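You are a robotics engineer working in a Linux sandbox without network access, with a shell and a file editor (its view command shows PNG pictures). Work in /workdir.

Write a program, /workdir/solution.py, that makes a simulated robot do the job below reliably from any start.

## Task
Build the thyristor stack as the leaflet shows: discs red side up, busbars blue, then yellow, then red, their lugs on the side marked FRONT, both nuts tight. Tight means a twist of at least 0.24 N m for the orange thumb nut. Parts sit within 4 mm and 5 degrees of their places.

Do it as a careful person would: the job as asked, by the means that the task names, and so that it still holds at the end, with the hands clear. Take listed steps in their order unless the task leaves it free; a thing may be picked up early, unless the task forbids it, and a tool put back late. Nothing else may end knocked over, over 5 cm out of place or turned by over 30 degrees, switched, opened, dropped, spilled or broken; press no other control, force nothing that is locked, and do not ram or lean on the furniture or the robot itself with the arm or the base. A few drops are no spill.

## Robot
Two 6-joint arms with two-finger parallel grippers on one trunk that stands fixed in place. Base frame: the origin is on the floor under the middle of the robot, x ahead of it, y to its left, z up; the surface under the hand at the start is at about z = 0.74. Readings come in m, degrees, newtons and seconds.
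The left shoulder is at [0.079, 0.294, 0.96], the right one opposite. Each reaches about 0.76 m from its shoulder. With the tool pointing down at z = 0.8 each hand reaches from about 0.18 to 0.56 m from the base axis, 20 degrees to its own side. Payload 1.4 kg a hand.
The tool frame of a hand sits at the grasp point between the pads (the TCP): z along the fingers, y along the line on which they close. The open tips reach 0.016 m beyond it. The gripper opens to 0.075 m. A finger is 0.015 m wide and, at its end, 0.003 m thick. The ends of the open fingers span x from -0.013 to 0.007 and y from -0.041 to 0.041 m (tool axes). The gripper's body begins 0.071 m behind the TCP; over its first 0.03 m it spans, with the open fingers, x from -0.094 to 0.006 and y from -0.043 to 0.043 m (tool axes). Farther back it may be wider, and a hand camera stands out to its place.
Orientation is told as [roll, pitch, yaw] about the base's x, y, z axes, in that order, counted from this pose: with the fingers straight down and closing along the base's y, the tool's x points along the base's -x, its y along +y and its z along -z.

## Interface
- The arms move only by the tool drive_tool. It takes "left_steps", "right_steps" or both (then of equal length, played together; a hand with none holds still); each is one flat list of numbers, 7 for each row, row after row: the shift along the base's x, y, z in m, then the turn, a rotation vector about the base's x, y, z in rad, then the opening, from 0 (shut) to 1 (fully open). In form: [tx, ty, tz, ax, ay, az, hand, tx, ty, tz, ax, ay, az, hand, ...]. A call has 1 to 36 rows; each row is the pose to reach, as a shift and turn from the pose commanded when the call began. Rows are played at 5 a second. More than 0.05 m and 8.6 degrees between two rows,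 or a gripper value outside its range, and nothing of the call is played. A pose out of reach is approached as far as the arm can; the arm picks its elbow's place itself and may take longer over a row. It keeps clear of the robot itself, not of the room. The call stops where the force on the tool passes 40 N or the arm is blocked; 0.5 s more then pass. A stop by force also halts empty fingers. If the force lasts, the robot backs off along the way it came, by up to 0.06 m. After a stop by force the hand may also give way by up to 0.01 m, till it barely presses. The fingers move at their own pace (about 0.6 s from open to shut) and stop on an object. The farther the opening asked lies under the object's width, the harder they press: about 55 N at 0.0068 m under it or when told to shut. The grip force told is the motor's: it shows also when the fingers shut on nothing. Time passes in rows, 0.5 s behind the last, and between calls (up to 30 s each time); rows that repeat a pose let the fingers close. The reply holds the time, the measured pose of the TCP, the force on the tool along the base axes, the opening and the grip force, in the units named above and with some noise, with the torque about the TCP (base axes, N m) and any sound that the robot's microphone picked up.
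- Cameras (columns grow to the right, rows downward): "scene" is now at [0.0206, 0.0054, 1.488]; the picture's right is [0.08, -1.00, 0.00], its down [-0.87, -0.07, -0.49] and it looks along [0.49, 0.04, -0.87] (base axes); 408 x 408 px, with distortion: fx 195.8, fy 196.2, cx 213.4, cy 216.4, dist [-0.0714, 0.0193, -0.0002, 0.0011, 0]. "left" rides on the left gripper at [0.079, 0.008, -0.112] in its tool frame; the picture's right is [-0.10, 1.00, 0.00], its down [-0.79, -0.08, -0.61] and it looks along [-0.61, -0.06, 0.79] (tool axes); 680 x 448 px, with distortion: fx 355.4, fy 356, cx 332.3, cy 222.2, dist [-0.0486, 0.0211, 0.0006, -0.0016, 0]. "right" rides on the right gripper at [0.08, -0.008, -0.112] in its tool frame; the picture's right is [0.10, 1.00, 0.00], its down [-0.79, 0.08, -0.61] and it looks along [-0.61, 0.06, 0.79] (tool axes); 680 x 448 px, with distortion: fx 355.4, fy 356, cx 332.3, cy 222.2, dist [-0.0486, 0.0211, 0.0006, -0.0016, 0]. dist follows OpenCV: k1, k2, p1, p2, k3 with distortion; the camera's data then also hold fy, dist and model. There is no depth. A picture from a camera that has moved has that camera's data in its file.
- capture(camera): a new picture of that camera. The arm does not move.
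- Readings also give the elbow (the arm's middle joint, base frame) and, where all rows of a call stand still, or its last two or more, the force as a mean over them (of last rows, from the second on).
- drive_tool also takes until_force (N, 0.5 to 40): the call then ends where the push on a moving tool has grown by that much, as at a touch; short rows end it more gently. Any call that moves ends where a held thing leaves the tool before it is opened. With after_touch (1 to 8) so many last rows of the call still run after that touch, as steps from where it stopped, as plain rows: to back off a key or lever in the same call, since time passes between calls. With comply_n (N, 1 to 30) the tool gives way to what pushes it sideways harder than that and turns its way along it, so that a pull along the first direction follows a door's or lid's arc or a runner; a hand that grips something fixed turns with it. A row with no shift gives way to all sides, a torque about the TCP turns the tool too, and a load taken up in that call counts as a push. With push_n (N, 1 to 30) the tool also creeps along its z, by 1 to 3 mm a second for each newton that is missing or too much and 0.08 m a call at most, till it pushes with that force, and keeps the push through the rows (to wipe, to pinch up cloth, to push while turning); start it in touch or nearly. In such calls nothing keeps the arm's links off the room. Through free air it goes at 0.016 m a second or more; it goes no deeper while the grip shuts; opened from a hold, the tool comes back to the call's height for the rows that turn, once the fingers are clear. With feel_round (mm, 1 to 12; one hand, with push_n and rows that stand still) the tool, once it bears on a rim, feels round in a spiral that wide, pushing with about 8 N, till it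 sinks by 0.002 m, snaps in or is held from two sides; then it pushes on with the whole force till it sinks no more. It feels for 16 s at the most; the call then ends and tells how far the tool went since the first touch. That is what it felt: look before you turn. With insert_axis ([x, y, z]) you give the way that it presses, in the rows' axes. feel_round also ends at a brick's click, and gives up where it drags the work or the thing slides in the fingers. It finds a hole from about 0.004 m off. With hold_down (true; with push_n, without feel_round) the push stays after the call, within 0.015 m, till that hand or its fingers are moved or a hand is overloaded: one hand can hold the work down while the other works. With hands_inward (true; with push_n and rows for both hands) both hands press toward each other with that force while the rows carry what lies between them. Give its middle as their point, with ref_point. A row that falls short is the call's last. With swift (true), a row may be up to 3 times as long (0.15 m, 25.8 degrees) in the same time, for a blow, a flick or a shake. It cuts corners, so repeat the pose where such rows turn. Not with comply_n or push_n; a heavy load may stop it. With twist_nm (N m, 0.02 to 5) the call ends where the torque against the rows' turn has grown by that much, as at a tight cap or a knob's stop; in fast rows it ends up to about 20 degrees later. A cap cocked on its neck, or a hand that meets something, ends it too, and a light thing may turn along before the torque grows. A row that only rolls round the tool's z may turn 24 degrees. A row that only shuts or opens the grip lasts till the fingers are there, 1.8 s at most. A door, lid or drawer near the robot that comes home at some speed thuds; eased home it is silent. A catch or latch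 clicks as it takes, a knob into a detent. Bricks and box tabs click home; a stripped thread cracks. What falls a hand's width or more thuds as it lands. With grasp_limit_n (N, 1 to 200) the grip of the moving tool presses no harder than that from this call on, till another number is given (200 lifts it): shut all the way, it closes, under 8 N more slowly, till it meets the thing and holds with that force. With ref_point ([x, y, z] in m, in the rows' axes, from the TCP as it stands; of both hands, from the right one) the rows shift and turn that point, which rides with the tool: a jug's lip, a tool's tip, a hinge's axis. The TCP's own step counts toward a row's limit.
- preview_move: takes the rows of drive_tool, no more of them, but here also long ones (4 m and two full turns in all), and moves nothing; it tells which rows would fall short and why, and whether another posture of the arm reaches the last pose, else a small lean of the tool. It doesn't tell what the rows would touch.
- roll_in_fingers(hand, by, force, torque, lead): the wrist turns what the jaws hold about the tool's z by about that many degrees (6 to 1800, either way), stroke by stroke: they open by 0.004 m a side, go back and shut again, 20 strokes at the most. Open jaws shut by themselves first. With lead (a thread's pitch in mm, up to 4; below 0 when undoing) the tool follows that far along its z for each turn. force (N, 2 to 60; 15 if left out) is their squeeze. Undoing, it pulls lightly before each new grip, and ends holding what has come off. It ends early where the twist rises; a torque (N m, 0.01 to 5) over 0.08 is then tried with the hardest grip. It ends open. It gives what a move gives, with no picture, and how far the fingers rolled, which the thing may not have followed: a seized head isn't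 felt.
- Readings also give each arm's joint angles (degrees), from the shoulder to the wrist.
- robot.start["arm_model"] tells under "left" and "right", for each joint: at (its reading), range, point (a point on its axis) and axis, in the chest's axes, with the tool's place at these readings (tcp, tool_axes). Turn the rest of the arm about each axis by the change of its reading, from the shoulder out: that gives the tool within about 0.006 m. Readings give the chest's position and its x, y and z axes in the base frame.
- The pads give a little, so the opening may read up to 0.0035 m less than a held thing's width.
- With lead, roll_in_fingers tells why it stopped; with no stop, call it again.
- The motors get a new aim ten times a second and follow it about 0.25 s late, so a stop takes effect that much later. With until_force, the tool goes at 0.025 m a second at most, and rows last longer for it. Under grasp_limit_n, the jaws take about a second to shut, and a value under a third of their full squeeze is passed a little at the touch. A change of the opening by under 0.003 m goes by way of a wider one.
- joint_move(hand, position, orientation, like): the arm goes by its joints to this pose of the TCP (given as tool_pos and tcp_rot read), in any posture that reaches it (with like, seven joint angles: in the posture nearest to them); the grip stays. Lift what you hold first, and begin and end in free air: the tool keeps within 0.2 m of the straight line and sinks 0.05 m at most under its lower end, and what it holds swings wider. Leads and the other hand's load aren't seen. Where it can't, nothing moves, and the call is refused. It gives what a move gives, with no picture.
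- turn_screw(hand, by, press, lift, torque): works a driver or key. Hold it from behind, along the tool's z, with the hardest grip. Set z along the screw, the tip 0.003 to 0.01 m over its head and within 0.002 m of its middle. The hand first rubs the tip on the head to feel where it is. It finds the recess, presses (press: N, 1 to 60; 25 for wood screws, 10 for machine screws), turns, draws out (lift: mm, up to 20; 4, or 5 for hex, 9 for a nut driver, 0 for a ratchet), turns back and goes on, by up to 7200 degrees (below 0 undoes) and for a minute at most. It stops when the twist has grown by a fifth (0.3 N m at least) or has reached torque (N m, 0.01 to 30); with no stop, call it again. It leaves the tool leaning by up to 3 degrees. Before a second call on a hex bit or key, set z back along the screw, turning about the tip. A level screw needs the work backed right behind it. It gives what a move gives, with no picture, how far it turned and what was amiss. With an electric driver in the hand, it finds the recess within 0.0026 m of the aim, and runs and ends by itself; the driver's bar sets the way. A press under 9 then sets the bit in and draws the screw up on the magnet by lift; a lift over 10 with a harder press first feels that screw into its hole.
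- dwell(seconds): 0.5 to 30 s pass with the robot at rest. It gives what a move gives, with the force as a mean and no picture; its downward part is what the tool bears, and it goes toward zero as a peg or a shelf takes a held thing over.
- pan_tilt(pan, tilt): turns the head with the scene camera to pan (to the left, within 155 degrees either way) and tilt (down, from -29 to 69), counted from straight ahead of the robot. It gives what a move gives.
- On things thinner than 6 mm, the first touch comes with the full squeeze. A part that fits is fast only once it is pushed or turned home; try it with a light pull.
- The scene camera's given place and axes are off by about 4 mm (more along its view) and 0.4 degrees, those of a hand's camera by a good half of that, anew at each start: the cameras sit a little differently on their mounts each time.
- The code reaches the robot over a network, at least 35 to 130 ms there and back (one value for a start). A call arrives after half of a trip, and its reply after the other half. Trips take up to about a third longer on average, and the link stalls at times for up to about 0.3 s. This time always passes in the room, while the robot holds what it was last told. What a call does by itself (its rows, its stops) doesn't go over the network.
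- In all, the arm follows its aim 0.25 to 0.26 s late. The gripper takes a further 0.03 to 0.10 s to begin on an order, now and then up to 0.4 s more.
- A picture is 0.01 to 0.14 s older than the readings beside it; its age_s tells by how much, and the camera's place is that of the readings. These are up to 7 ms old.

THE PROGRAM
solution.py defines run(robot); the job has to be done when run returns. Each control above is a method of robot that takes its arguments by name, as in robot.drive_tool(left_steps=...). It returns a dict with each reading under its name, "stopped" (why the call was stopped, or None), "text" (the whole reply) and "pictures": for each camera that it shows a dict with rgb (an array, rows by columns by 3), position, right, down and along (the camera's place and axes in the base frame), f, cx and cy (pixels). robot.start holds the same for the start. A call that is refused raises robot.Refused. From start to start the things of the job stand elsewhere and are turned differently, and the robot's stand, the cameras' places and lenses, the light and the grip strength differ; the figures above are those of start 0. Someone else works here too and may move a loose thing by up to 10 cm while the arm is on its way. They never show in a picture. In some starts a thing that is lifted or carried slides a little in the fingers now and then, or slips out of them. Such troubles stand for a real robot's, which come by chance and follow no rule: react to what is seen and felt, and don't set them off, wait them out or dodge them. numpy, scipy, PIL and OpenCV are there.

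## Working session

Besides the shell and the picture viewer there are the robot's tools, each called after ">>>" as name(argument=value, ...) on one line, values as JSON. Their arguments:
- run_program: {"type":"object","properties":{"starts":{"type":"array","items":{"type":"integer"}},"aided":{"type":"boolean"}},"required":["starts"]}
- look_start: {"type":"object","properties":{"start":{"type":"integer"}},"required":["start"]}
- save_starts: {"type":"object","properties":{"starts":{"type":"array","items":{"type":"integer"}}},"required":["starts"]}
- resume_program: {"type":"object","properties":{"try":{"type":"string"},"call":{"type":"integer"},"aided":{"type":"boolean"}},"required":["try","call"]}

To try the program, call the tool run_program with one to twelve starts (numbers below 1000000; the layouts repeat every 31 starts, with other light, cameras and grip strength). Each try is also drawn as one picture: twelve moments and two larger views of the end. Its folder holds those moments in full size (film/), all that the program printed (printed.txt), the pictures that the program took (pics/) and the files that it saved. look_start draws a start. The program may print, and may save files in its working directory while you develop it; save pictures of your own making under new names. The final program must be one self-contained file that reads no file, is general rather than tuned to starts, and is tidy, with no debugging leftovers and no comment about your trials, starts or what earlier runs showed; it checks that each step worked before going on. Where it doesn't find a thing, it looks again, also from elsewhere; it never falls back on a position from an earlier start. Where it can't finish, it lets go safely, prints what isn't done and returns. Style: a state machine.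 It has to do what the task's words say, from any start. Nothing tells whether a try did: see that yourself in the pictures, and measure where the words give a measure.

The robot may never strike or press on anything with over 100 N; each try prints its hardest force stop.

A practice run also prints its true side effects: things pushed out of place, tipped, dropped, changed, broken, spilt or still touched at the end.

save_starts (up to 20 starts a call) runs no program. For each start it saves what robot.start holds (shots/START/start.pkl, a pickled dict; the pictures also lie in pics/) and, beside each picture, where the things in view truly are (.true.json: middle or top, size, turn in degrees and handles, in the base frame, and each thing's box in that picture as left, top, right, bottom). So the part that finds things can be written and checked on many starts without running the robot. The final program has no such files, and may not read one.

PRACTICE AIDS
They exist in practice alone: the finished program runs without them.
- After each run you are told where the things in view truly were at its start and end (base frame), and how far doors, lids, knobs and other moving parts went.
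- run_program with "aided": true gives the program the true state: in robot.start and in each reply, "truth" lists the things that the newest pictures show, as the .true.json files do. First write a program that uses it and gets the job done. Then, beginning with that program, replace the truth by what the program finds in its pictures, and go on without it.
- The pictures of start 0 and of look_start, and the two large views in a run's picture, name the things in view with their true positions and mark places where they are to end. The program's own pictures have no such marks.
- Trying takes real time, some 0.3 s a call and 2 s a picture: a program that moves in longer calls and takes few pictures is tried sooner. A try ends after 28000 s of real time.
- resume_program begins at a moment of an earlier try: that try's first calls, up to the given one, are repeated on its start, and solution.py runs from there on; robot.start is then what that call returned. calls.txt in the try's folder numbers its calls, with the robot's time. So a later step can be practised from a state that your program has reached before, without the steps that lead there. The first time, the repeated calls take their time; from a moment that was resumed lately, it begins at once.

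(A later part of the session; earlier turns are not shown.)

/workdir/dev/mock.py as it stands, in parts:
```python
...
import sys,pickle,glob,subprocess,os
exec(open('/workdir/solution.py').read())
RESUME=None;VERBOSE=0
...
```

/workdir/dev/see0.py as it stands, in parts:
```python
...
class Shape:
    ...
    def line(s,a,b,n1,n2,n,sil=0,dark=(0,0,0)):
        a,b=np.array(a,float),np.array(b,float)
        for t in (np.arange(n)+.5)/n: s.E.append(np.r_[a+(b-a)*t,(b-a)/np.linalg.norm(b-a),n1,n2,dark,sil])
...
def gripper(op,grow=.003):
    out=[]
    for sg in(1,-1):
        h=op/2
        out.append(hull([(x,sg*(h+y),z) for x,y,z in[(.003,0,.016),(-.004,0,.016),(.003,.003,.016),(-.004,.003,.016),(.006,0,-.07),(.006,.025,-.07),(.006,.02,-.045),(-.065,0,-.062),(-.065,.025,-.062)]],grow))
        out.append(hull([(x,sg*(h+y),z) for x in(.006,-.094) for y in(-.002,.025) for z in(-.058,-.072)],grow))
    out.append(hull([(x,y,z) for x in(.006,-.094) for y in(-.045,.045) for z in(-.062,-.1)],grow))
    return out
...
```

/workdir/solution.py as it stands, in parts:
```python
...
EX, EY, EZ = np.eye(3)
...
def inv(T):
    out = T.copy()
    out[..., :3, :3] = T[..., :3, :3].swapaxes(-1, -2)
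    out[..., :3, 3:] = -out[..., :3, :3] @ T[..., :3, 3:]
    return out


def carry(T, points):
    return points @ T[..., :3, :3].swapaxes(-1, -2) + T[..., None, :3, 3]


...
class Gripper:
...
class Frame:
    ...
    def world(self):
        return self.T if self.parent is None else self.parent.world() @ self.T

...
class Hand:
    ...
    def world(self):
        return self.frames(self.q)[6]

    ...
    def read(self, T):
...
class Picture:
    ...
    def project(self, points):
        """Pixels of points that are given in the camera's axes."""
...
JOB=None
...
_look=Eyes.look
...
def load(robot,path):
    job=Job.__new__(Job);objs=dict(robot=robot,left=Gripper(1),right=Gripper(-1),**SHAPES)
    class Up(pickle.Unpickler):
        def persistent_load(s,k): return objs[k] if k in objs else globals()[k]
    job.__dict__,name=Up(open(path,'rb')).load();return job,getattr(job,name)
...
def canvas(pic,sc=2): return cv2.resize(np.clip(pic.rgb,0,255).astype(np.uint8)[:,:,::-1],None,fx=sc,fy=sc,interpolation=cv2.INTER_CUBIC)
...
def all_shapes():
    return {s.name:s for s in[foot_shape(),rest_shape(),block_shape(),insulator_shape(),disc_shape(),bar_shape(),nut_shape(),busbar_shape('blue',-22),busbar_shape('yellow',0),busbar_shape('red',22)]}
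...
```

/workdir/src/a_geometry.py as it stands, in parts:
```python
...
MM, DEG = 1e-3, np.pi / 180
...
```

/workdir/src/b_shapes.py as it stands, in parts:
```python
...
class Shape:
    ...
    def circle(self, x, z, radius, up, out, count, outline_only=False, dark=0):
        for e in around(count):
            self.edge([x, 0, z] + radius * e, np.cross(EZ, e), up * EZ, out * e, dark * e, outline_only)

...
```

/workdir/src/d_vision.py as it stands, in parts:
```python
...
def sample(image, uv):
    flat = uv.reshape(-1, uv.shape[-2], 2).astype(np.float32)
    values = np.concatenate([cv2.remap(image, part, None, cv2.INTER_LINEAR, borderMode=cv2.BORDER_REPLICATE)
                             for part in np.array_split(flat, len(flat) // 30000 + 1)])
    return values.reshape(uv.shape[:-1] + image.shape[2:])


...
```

```bash
cd /workdir; grep -v ' follow r\|settle r 0' runs/011_start0/printed.txt | cut -c1-200 | sed -n '8,150p'
```

```text
#9  look l seen 12 innov 2.4  
#10  follow l 1 miss [ 1.09 -0.07 -2.98] dq [-0.35 -0.02  0.69 -0.43  0.47 -0.42]
#12  look r seen 10 innov 3.1  
#14  look r seen 7 innov 1.8  
#16  look r seen 8 innov 2.5  
#16 CHOOSE 38s 
#16 FETCH 40s insulator left cost 11.3 lean 10 at [0. 0. 6.] w42 from [  53. -113.]/159 to [  71. -130.]/151
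#17  follow l 1 miss [-2.79 -0.54  2.48] dq [ 0.31 -0.81  0.91 -0.65  0.21 -0.18]
#18  look l seen 9 innov 1.4  | insu 0.68/60/2 true-est [-0.23 -0.2  -0.2 ] tilt 0
#19  settle l 1 calls miss 0.7 trim [-0.24  0.61 -0.7   0.5  -0.13  0.13]
#20  look l seen 9 innov 0.4  | insu 0.65/60/2 true-est [-0.2  -0.31 -0.24] tilt 0
#21  follow l 1 miss [0.36 1.03 1.01] dq [-0.06  0.3  -0.8   0.65 -0.02  0.1 ]
#23  settle l 2 calls miss 1.1 trim [-0.11  0.11  0.49 -0.29 -0.11 -0.  ]
#25  follow l 1 miss [ 2.19 -3.96 -8.75] dq [-0.09  0.72  0.8  -0.55 -0.31 -0.13]
#26  look l seen 9 innov 1.0  | insu 0.77/47/1 true-est [ 0.77 -1.95  0.94] tilt 1 inhand [ 1.13 -2.    0.53 -0.88 -0.44  0.  ]
#26 SET_ASIDE 58s 
#27  follow l 1 miss [-1.02 -3.33 -5.41] dq [ 0.15  0.64  0.29 -0.09  0.13 -0.35]
#28  look l seen 9 innov 0.7  | insu 0.78/46/0 true-est [ 0.58 -1.36  0.49] tilt 2 inhand [ 1.23 -2.02  0.53 -0.79 -0.67  0.  ]
#29  follow l 1 miss [ 0.05 -1.08  1.13] dq [-0.1  -0.46  0.59 -0.22  0.35 -0.27]
#29  settle l 1 calls miss 1.6 trim [-0.11  0.11  0.49 -0.29 -0.11 -0.  ]
#30  follow l 1 miss [-0.55 -0.55  1.69] dq [ 0.04 -0.3   0.15  0.14  0.14 -0.14]
#33  follow l 1 miss [ 0.41 -4.38 -7.81] dq [-0.01  0.73  0.62 -0.26 -0.    0.02]
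#34  look l seen 9 innov 0.4  | insu 0.82/60/1 true-est [ 0.19 -0.69 -0.14] tilt 0
#34 CHOOSE 72s 
#34 FETCH 73s insulator left cost 8.9 lean 56 at [0. 0. 8.] w42 from [  71. -132.]/151 to STACK
#35  follow l 1 miss [ 1.19 -0.88  0.61] dq [-0.22 -0.19  0.34 -0.19  0.08  0.38]
#36  look l seen 12 innov 0.7 thum!0.46/24/1 | insu 0.78/63/1 true-est [ 0.65 -0.61 -0.21] tilt 0
#37  follow l 1 miss [ 1.95 -2.36 -0.97] dq [-0.25 -0.06  0.57 -0.42 -0.02  0.34]
#39  settle l 3 calls miss 0.6 trim [ 0.03  0.14 -0.29  0.31  0.04 -0.21]
#40  look l seen 11 innov 0.4 thum!0.42/24/2 | insu 0.76/63/1 true-est [ 0.67 -0.63 -0.25] tilt 0
#41  follow l 1 miss [-0.36 -0.75 -0.07] dq [ 0.13 -0.19 -0.07  0.65 -0.16 -0.12]
#41  settle l 0 calls miss 1.6 trim [ 0.03  0.14 -0.29  0.31  0.04 -0.21]
#43  follow l 1 miss [-1.21 -0.11 -2.44] dq [ 0.15  0.45 -0.27  0.19  0.07 -0.28]
#44  look l seen 10 innov 0.3 cool!0.59/41/2 thum!0.25/24/1 | insu 0.71/41/2 true-est [ 0.4  -0.83 -0.71] tilt 0 inhand [ 0.19 -0.06 -2.47 -0.5  -0.37  0.05]
#44 BRING 92s 
#46  follow l 1 miss [-0.15  0.12  0.42] dq [-0.13 -0.08  0.05 -0.05  0.34 -0.34]
#46  settle l 0 calls miss 0.5 trim [ 0.03  0.14 -0.29  0.31  0.04 -0.21]
#47  follow l 1 miss [-0.86 -1.27  2.79] dq [ 0.21 -0.56  0.45 -0.03 -0.33 -0.05]
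#47 LOWER 103s 
#48  look r seen 7 innov 6.9  | insu 0.77/39/1 true-est [ 1.16 -1.17 -0.81] tilt 0 inhand [ 0.35 -0.25 -2.44 -0.81 -0.49  0.07]
#49  look l seen 7 innov 1.0  | insu 0.72/39/0 true-est [ 1.31 -1.55 -1.04] tilt 0 inhand [ 0.1   0.15 -2.32 -0.85 -0.52  0.07]
#50  follow l 1 miss [-1.35  2.82  9.2 ] dq [ 0.26 -0.87  0.35 -0.9  -0.64 -0.24]
#55  settle l 6 calls miss 6.1 trim [-0.54  0.87  0.11  0.99  0.69  0.44]
#56  look r seen 7 innov 0.1  | insu 0.71/38/2 true-est [ 0.93 -1.67 -0.69] tilt 3 inhand [ 0.21 -0.02 -2.35 -0.86 -0.5   0.07]
#57  look l seen 8 innov 0.6  | insu 0.66/41/0 true-est [ 1.21 -1.18 -0.39] tilt 3 inhand [ 0.1   0.12 -2.35 -0.76 -0.41  0.06]
#58  follow l 1 miss [-1.54 -4.22 -1.7 ] dq [ 0.22 -0.37  1.   -0.36  0.15 -0.06]
#63  settle l 6 calls miss 1.2 trim [-0.86  0.71  0.23  0.02 -0.86  0.33]
#64  follow l 1 miss [-0.42  2.77  6.01] dq [ 0.11 -0.45 -0.09 -0.28 -0.46  0.02]
#65  wiggle 2.0 [ 1.62 -2.15  6.32 -0.78 -0.39 -0.28] -> [-0.14 -2.66  3.89 -0.76 -0.24 -0.45]
#66  wiggle 4.0 [-0.14 -2.66  3.89 -0.76 -0.24 -0.45] -> [-0.04 -2.84  3.88 -0.51 -0.47 -0.54]
#67  look r seen 7 innov 0.2  | insu 0.76/37/1 true-est [ 0.43 -1.66 -0.55] tilt 4 inhand [ 0.13  0.08 -2.35 -0.78 -0.43  0.06]
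#68  look l seen 6 innov 1.1 insu!0.65/52/1 | insu 0.65/52/1 true-est [ 1.06 -1.21 -0.32] tilt 4 inhand [ 0.06  0.17 -2.34 -0.79 -0.44  0.06]
#71  follow l 1 miss [10.5  -0.63 -9.94] dq [-0.94  1.18 -0.07 -0.   -0.36  0.23]
#71 CHECK 151s 
#72  look l seen 10 innov 1.5  | insu 0.67/49/14 true-est [2.11 2.38 2.82] tilt 0
#73  look r seen 9 innov 0.4  | insu 0.83/60/8 true-est [ 2.56 -0.16  0.74] tilt 0
#73 CHOOSE 154s 
#73 FETCH 154s blue busbar left cost 1.9 lean 44 at [-22. -48.   9.] w18 from [ 178. -109.]/-74 to STACK
#74  follow l 1 miss [ 8.79 -3.31 -4.58] dq [-0.68  0.1   1.04 -0.56 -1.14 -0.12]
#76  settle l 2 calls miss 2.4 trim [-0.06  0.33 -0.55  0.27  0.32  0.21]
#77  follow l 1 miss [1.6  3.22 4.35] dq [-0.14  0.   -0.92  0.53 -0.21  0.1 ]
#78  look l seen 4 innov 0.9  | blue 0.75/57/2 true-est [ 0.84 -0.54 -0.4 ] tilt 17
#79  follow l 1 miss [1.78 2.69 3.97] dq [-0.16 -0.1  -0.72  0.46 -0.23  0.18]
#80  settle l 2 calls miss 0.7 trim [ 0.07  0.41  0.03 -0.1   0.5   0.06]
#81  look l seen 4 innov 0.1  | blue 0.86/50/2 true-est [ 0.86 -0.49 -0.41] tilt 17
#82  follow l 1 miss [-0.4   0.77  0.5 ] dq [-0.11  0.05 -0.28  0.16  0.43 -0.09]
#82  settle l 0 calls miss 2.2 trim [ 0.07  0.41  0.03 -0.1   0.5   0.06]
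#84  follow l 1 miss [-0.94 -3.09 -9.15] dq [-0.04  1.34 -0.43  0.54  0.46  0.26]
#85  look l seen 4 innov 0.4  | blue 0.86/37/1 true-est [ 1.6  -0.14 -1.86] tilt 17 inhand [ 0.27 -0.32 -1.18  0.14 -0.11 -0.12]
#85 BRING 169s 
#87  follow l 2 miss [-0.52 -1.71 -2.1 ] dq [-0.    0.18 -0.08  0.53  0.12  0.19]
#87 LOWER 176s 
#88  look r seen 14 innov 1.6  | blue 0.73/51/1 true-est [ 3.79 -0.52 -1.12] tilt 1 inhand [ 0.36  0.12 -1.29  0.03 -0.17 -0.27]
#89  look l seen 7 innov 1.1  | blue 0.76/37/1 true-est [ 2.25 -0.09 -1.33] tilt 1 inhand [ 0.31 -0.1  -1.19  0.03 -0.15 -0.22]
#90  follow l 1 miss [-0.36  0.13  0.2 ] dq [-0.03  0.05 -0.14  0.12  0.15  0.12]
#90  settle l 1 calls miss 0.5 trim [ 0.07  0.41  0.03 -0.1   0.5   0.06]
#91  look r seen 14 innov 0.3  | blue 0.76/51/1 true-est [ 1.88 -1.13 -0.71] tilt 1 inhand [ 0.33  0.09 -1.23 -0.02 -0.19 -0.27]
#92  look l seen 6 innov 0.2 busb!0.58/43/4 | blue 0.76/37/1 true-est [ 2.04 -0.91 -1.48] tilt 1 inhand [ 0.32  0.01 -1.23 -0.01 -0.19 -0.24]
#93  follow l 1 miss [-0.65 -0.56 -0.39] dq [-0.    0.25 -0.54  0.74  0.24  0.12]
#96  settle l 4 calls miss 1.0 trim [ 0.03 -0.18  0.02 -0.25  0.03 -0.14]
#97  follow l 1 miss [-0.68  0.88  4.35] dq [ 0.   -0.21 -0.48  0.32  0.12  0.04]
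#98  wiggle 2.0 [-0.81  1.    4.6   0.33  0.23  0.06] -> [-0.17  0.72  5.56  0.64  0.03 -0.24]
#99  wiggle 4.0 [-0.17  0.72  5.56  0.64  0.03 -0.24] -> [-0.28  0.56  2.43  0.05 -0.12 -0.27]
#100  follow l 1 miss [ 0.07  2.58 11.86] dq [ 0.11 -0.79 -0.89  0.64 -0.58 -0.24]
#101  wiggle 2.0 [ 0.29  2.88 13.09  1.14 -0.24 -0.12] -> [ 0.21  0.65  3.48  0.25 -0.12 -0.16]
#102  follow l 1 miss [-0.46  1.79  5.92] dq [-0.   -0.59 -0.18  0.29 -0.02 -0.08]
#103  wiggle 2.0 [-0.53  1.95  6.36  0.48  0.09  0.05] -> [-0.5   0.81  2.47  0.18  0.01  0.08]
#106  follow l 1 miss [ 0.97  1.53 -0.36] dq [-0.24  0.29 -0.59  0.51  0.23 -0.38]
#106 CHECK 220s 
#107  look l seen 10 innov 0.8 insu!0.38/24/2 | blue 0.74/35/1 true-est [ 1.22 -1.27 -0.26] tilt 0
#108  look r seen 14 innov 0.3  | blue 0.70/57/1 true-est [ 1.34 -0.65 -0.45] tilt 0
#108 CHOOSE 223s 
#108 FETCH 224s cooling block left cost 9.0 lean 28 at [0. 0. 9.] w56 from [-191. -193.]/-23 to [ 158. -178.]/-157
#109  follow l 1 miss [-0.37  0.93  3.77] dq [-0.1  -0.58  0.25 -0.32 -0.05  0.05]
#109  settle l 0 calls miss 4.0 trim [ 0.03 -0.18  0.02 -0.25  0.03 -0.14]
#110  follow l 1 miss [ 0.38 -0.28  3.67] dq [-0.12 -0.61  0.31  0.13  0.39 -0.36]
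#111  look l seen 4 innov 2.1  | cool 0.89/94/2 true-est [ 1.06 -0.2   0.98] tilt 0
#112  follow l 1 miss [-1.44  2.62  5.74] dq [-0.07 -0.65 -0.05 -0.16  0.11 -0.25]
#113  settle l 2 calls miss 1.7 trim [ 0.09  0.34  0.06 -0.13 -0.05  0.06]
#114  look l seen 4 innov 0.4  | cool 0.87/97/2 true-est [ 0.98 -0.16  0.94] tilt 0
#115  follow l 1 miss [-0.73  0.33  1.27] dq [ 0.03 -0.06 -0.19  0.14  0.08 -0.23]
#116  settle l 1 calls miss 0.9 trim [ 0.07  0.39  0.22 -0.24 -0.12  0.24]
#118  follow l 1 miss [ 2.83 -3.85 -9.86] dq [-0.02  0.96  0.48 -0.29  0.02  0.06]
#119  look l seen 4 innov 0.5  | cool 0.85/93/0 true-est [0.86 0.6  0.8 ] tilt 1 inhand [ 0.75 -0.07  0.65  0.09 -0.14 -0.04]
#119 SET_ASIDE 238s 
#121  follow l 2 miss [-3.15 -1.61 -2.26] dq [0.32 0.26 0.16 0.07 0.05 0.11]
#122  look l seen 4 innov 0.7  | cool 0.78/93/3 true-est [0.72 0.86 0.07] tilt 1 inhand [ 0.33 -0.06  0.52  0.06 -0.08  0.01]
#123  follow l 1 miss [-2.3  -0.95 -1.  ] dq [ 0.29  0.07  0.11  0.01  0.13 -0.02]
#124  settle l 2 calls miss 1.7 trim [-0.16  0.33  0.13 -0.24 -0.22  0.26]
#125  follow l 1 miss [-0.3   0.2   3.51] dq [ 0.07 -0.43 -0.29  0.84 -0.05  0.12]
#128  follow l 1 miss [ 1.42 -2.57 -6.33] dq [-0.12  0.68  0.58 -0.77 -0.23  0.12]
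#129  look l seen 4 innov 0.3  | cool 0.86/94/6 true-est [0.99 0.39 0.67] tilt 0
#129 CHOOSE 258s 
#129 FETCH 259s cooling block right cost 5.6 lean 56 at [-48.   0.  10.] w56 from [ 160. -179.]/-158 to STACK
#130  follow l 1 miss [ 1.81  1.35 -2.38] dq [-0.13  0.08  0.49 -0.3  -0.64  0.38]
#133  look r seen 8 innov 2.0 disc!0.64/47/4 insu!0.68/65/21 | cool 0.70/81/3 true-est [1.02 0.26 0.56] tilt 0
#134  settle r 1 calls miss 2.1 trim [-0.03  0.6   0.08 -0.7   0.14 -0.02]
#135  look r seen 10 innov 0.8  | cool 0.60/81/3 true-est [1.23 0.19 0.53] tilt 0
#137  settle r 1 calls miss 0.9 trim [ 0.05  0.35 -0.12 -0.6  -0.03  0.05]
#140  look r seen 10 innov 0.6  | cool 0.91/22/0 true-est [ 0.63 -0.63  0.81] tilt 1 inhand [-0.96  0.02  0.93  0.13 -0.29 -0.01]
#140 BRING 276s 
#141  follow l 1 miss [ 2.15 -1.56 -2.13] dq [ 0.03 -0.08  0.41  0.11 -0.63  0.06]
#143 LOWER 289s 
#144  look l seen 9 innov 0.6  | cool 0.56/25/1 true-est [ 2.65 -1.34 -1.21] tilt 0 inhand [-1.18  0.08  0.88  0.2  -0.08  0.06]
#145  look r seen 5 innov 1.1  | cool 0.91/22/2 true-est [ 1.66 -1.68 -0.6 ] tilt 0 inhand [-1.03 -0.14  1.03  0.19 -0.25 -0.11]
#147  settle r 2 calls miss 1.6 trim [ 0.19  0.29  0.05 -0.46 -0.33  0.22]
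#148  look l seen 9 innov 0.1  | cool 0.80/60/7 true-est [ 1.26 -1.11  0.55] tilt 0 inhand [-1.14  0.15  0.97  0.14 -0.19  0.16]
#149  look r seen 5 innov 0.8  | cool 0.86/22/0 true-est [ 1.77 -1.37  0.13] tilt 0 inhand [-1.39  0.06  0.83  0.14 -0.14  0.11]
#151  settle r 2 calls miss 1.1 trim [ 0.23  0.38 -0.13 -0.27 -0.46  0.12]
#157 CHECK 316s 
#158  look r seen 12 innov 0.9 insu!0.43/37/2 | cool 0.74/27/2 true-est [ 0.14 -2.42 -0.64] tilt 0
#159  look l seen 8 innov 0.1  | cool 0.82/92/20 true-est [ 1.23 -0.46 -0.06] tilt 0
#159 CHOOSE 320s 
#159 FETCH 320s disc left cost 8.7 lean 56 at [0. 0. 8.] w48 from [  38. -203.]/-79 to STACK
#161  follow l 1 miss [1.16 0.73 0.27] dq [-0.25 -0.06 -0.16  0.21  0.19 -0.12]
#162  look l seen 11 innov 1.2 disc!0.62/65/22 thum!0.42/24/0 insu!0.57/54/10 | disc 0.56/62/2 true-est [ 1.1   0.36 -0.07] tilt 0
#163  follow l 1 miss [ 0.95 -0.87 -0.85] dq [-0.23  0.09  0.15 -0.16  0.26  0.02]
#163  settle l 1 calls miss 1.6 trim [-0.16  0.33  0.13 -0.24 -0.22  0.26]
#164  look l seen 12 innov 0.5 disc!0.68/65/7 insu!0.56/54/1 | disc 0.55/62/1 true-est [ 1.09  0.33 -0.1 ] tilt 0
#165  follow l 1 miss [ 1.43 -2.92 -1.99] dq [-0.1   0.12  0.38 -0.15 -0.1   0.22]
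#167  settle l 2 calls miss 1.4 trim [ 0.14  0.33 -0.12 -0.25 -0.08 -0.02]
#169  follow l 1 miss [ 0.55 -1.46 -3.98] dq [ 0.03  0.64 -0.15  0.23 -0.13 -0.05]
#170  look l seen 8 innov 0.8 cool!0.49/77/1 disc!0.60/63/1 | disc 0.79/43/0 true-est [ 1.09 -0.5  -0.53] tilt 1 inhand [ 0.7   0.12 -0.66  0.37 -0.69 -0.01]
```

View /workdir/runs/011_start0/film.png

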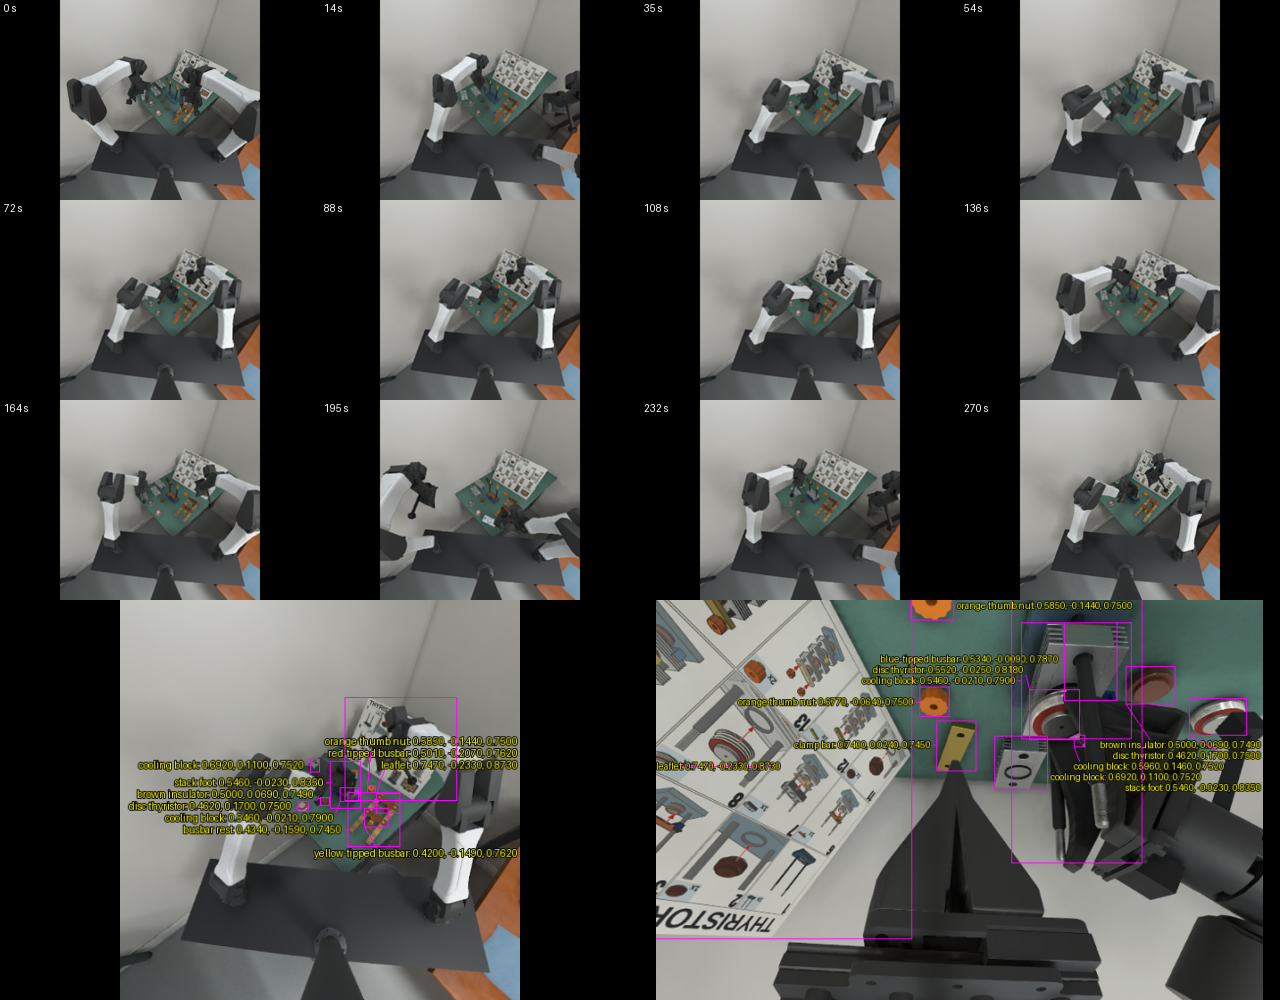

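```bash
cd /workdir; ls runs/011_start0 | head -100 | tr '\n' ' '; python3 - <<'E'
import cv2,numpy as np
a=cv2.imread('runs/011_start0/dbg_188.jpg');b=cv2.imread('runs/011_start0/dbg_056.jpg')
cv2.imwrite('m.png',np.hstack([a[100:800,150:850],b[100:800,150:850]]))
E
```

```text
calls.txt ck_016_choose.pkl ck_016_fetch.pkl ck_026_set_aside.pkl ck_034_choose.pkl ck_034_fetch.pkl ck_044_bring.pkl ck_047_lower.pkl ck_071_check.pkl ck_073_choose.pkl ck_073_fetch.pkl ck_085_bring.pkl ck_087_lower.pkl ck_106_check.pkl ck_108_choose.pkl ck_108_fetch.pkl ck_119_set_aside.pkl ck_129_choose.pkl ck_129_fetch.pkl ck_140_bring.pkl ck_143_lower.pkl ck_157_check.pkl ck_159_choose.pkl ck_159_fetch.pkl ck_170_bring.pkl ck_173_lower.pkl dbg_005.jpg dbg_007.jpg dbg_009.jpg dbg_012.jpg dbg_014.jpg dbg_016.jpg dbg_018.jpg dbg_020.jpg dbg_026.jpg dbg_028.jpg dbg_034.jpg dbg_036.jpg dbg_040.jpg dbg_044.jpg dbg_048.jpg dbg_049.jpg dbg_056.jpg dbg_057.jpg dbg_067.jpg dbg_068.jpg dbg_072.jpg dbg_073.jpg dbg_078.jpg dbg_081.jpg dbg_085.jpg dbg_088.jpg dbg_089.jpg dbg_091.jpg dbg_092.jpg dbg_107.jpg dbg_108.jpg dbg_111.jpg dbg_114.jpg dbg_119.jpg dbg_122.jpg dbg_129.jpg dbg_133.jpg dbg_135.jpg dbg_140.jpg dbg_144.jpg dbg_145.jpg dbg_148.jpg dbg_149.jpg dbg_158.jpg dbg_159.jpg dbg_162.jpg dbg_164.jpg dbg_170.jpg dbg_174.jpg dbg_175.jpg dbg_178.jpg dbg_179.jpg dbg_188.jpg dbg_189.jpg film film.png pics printed.txt solution.py 
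```

View /workdir/m.png

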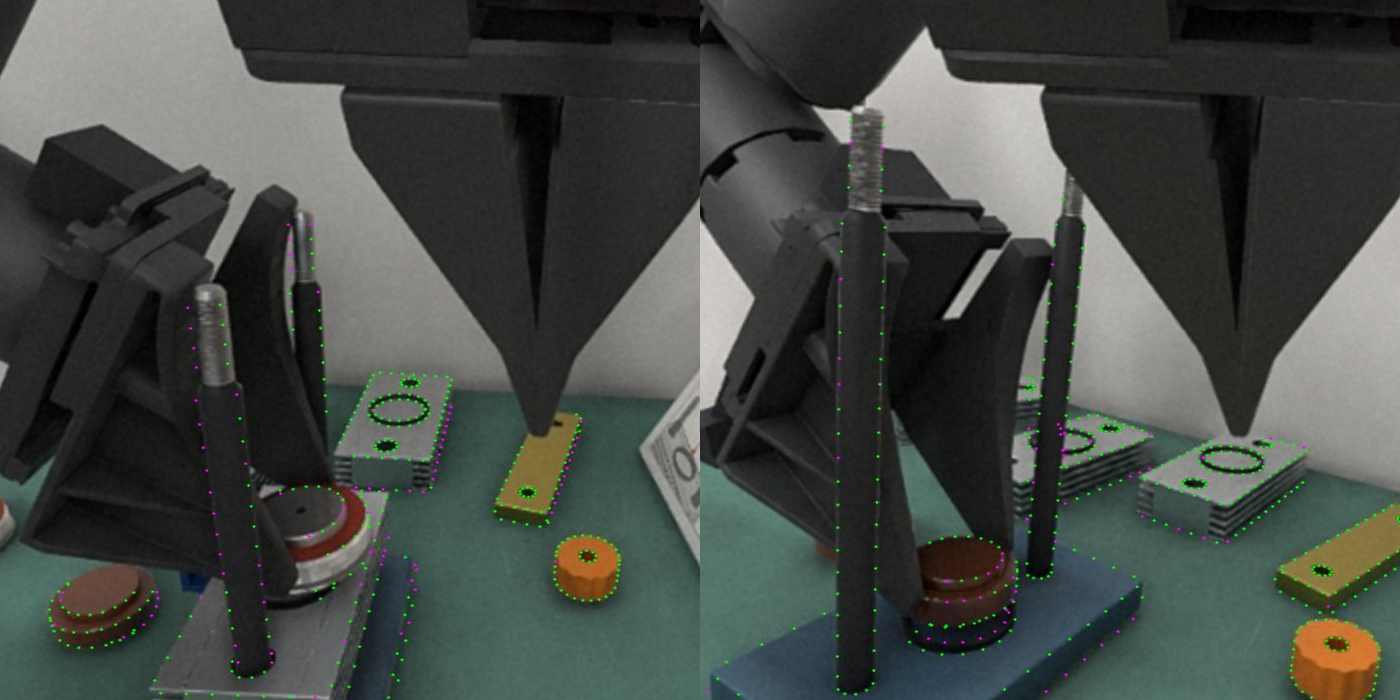

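```bash
cd /workdir; ls runs/011_start0/pics | sed -n '1,12p;$p' | tr '\n' ' '; ls runs/011_start0/pics | wc -l; cat runs/011_start0/pics/048_right.json | head -c 600; cat > dev/off.py <<'E'
# offline helpers: load a checkpoint, replay a look from the saved picture
exec(open('/workdir/solution.py').read())
RESUME=None
SHAPES=all_shapes()
class Fake:
    def __init__(s,d): s.d=d;s.n=0;s.truth=[]
    def capture(s,camera):
        f=f'{s.d}/pics/{s.n:03d}_{camera}';j=json.load(open(f+'.json'));j['rgb']=cv2.imread(f+'.png')[:,:,::-1];return dict(pictures={camera:j})
def at(run,n):
    global JOB
    d=glob.glob(f'/workdir/runs/{run}*')[0];JOB,state=load(Fake(d),sorted(glob.glob(f'{d}/ck_{n:03d}_*'))[0]);return JOB
def replay(job,n,side):
    job.robot.n=n;arm=job.arms['lr'.index(side[0])];return arm,_look(job.eyes,arm)
def wire(im,pic,T,hull,col,sc=2):
    H=ConvexHull(hull);uv=pic.project(carry(T,hull))
    for k,s in enumerate(H.simplices):
        for j,nb in enumerate(H.neighbors[k]):
            if abs(H.equations[k,:3]@H.equations[nb,:3])<.9999:
                a,b=np.delete(s,j);cv2.line(im,*[tuple(np.int32((uv[i]+.5)*sc)) for i in(a,b)],col,1,16)
E
cat > dev/t10.py <<'E'
exec(open('/workdir/dev/off.py').read())
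ims=[]
for ck,seq in((47,[(49,'l'),(48,'r')]),(173,[(175,'l'),(174,'r')])):
    job=at('011',ck)
    for n,s in seq:
        t=time.time();arm,seen=replay(job,n,s);print(time.time()-t)
    im=canvas(arm.picture);o=arm.partner;T=inv(arm.eye.world())@o.hand.world()
    for sg in(1,-1):
        for h in Gripper.FINGER: wire(im,arm.picture,T,(h+o.opening/2*EY)*[1,sg,1],(0,255,255) if sg>0 else (255,255,0))
    wire(im,arm.picture,T,o.gripper.body[0],(0,0,255));ims.append(im[::-1,::-1][150:800,100:700]);print(o.opening)
cv2.imwrite('m.png',np.hstack(ims))
E
python3 dev/t10.py
```

```text
000_left.json 000_left.png 000_right.json 000_right.png 000_scene.json 000_scene.png 004_scene.json 004_scene.png 006_left.json 006_left.png 009_left.json 009_left.png 220_left.png 116cat: runs/011_start0/pics/048_right.json: No such file or directory
Traceback (most recent call last):
  File "/workdir/dev/t10.py", line 6, in <module>
    t=time.time();arm,seen=replay(job,n,s);print(time.time()-t)
                           ~~~~~~^^^^^^^^^
  File "<string>", line 13, in replay
  File "<string>", line 981, in look
  File "<string>", line 877, in take_picture
  File "<string>", line 8, in capture
FileNotFoundError: [Errno 2] No such file or directory: '/workdir/runs/011_start0/pics/049_left.json'
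```

View /workdir/m.png

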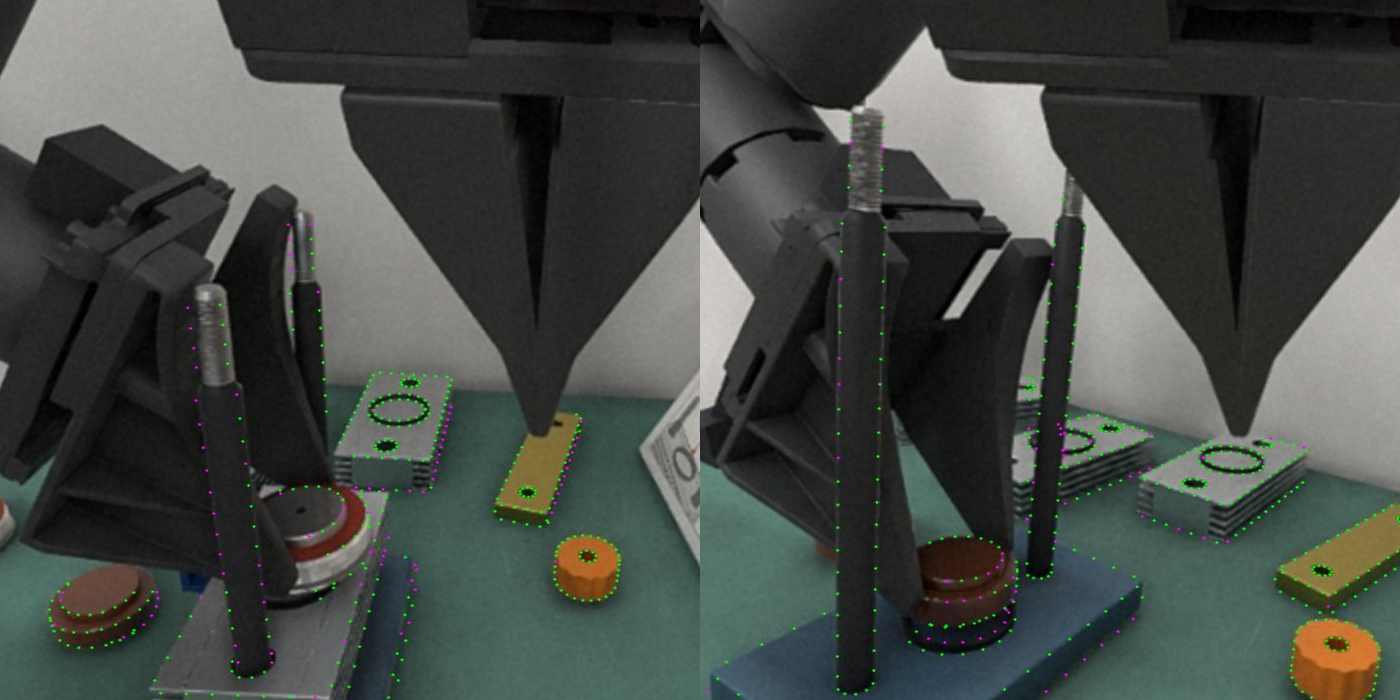

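```bash
cd /workdir; python3 - <<'E'
s=open('dev/off.py').read()
s=s.replace("""        f=f'{s.d}/pics/{s.n:03d}_{camera}';j=""","""        f=picfile(s.d,s.n);j=""")
s=s.replace("class Fake:","""def picfile(d,n):
    caps=[int(l.split()[0]) for l in open(d+'/calls.txt') if 'capture' in l or 'pan_tilt' in l]
    fs=sorted([f for f in glob.glob(d+'/pics/*.png') if '/000_' not in f],key=lambda f:int(os.path.basename(f).split('_')[0]))
    return fs[len(fs)-len(caps)+caps.index(n)][:-4]
class Fake:""")
open('dev/off.py','w').write(s)
E
rm m.png; python3 dev/t10.py
```

```text
0.2368028163909912
0.353654146194458
0.0403
0.23212337493896484
0.1413896083831787
0.0486
```

View /workdir/m.png

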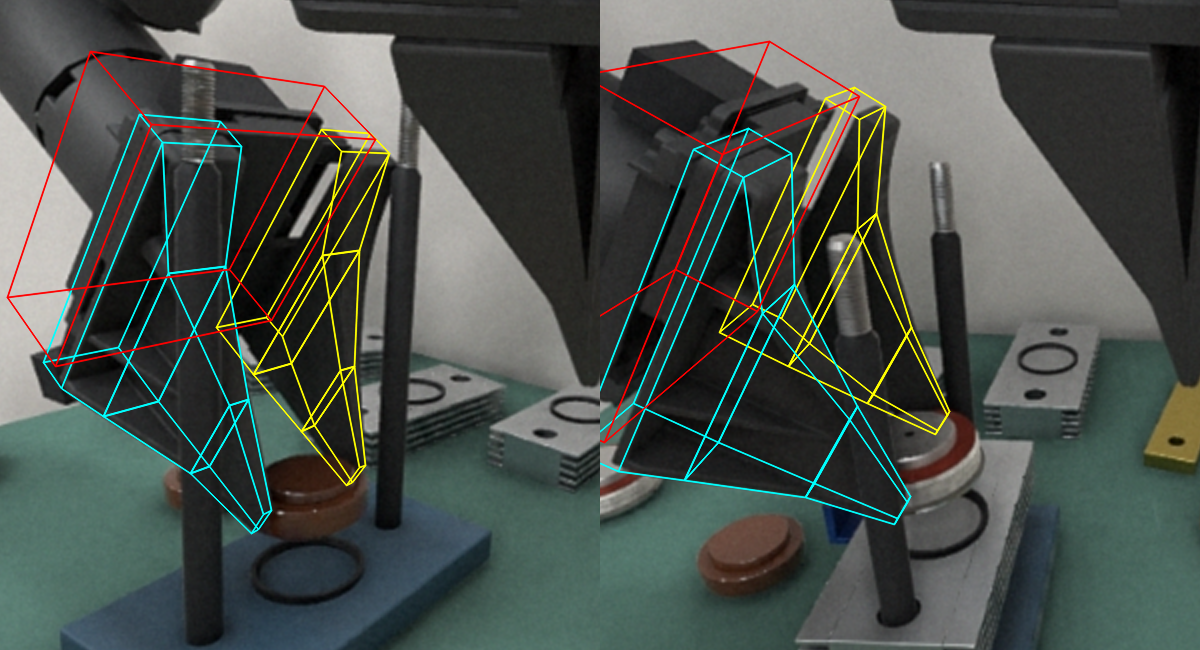

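```bash
cd /workdir; cat > dev/t10.py <<'E'
exec(open('/workdir/dev/off.py').read())
ims=[]
for ck,seq in((47,[(49,'l'),(48,'r')]),(173,[(175,'l'),(174,'r')]),(143,[(145,'r'),(144,'l')])):
    job=at('011',ck)
    for n,s in seq: arm,seen=replay(job,n,s)
    o=arm.partner;T=inv(arm.eye.world())@o.hand.world();sg=-np.sign(inv(T)[1,3]) if ck!=143 else np.sign(inv(T)[1,3]);print(inv(T)[:3,3])
    z,x=np.meshgrid(np.arange(-110,25,.33),np.arange(-110,20,.33));P=carry(T,np.stack([x,0*x+sg*(o.opening/2*1e3+(12 if ck==143 else 0)),z],-1).reshape(-1,3)*MM)
    im=np.ascontiguousarray(np.clip(sample(arm.picture.rgb,arm.picture.project(P).reshape(x.shape+(2,)))**.7*7,0,255).astype(np.uint8)[:,:,::-1])
    for a in range(-100,21,10):
        for b in range(-100,21,10): cv2.circle(im,(int((a+110)/.33),int((b+110)/.33)),2 if a%50==0 and b%50==0 else 1,(0,0,255),-1)
    ims.append(im)
cv2.imwrite('m.png',np.hstack(ims))
E
rm m.png; python3 dev/t10.py
```

```text
[-0.21 -0.17  0.09]
[-0.18 -0.22 -0.  ]
[-0.03  0.2   0.05]
```

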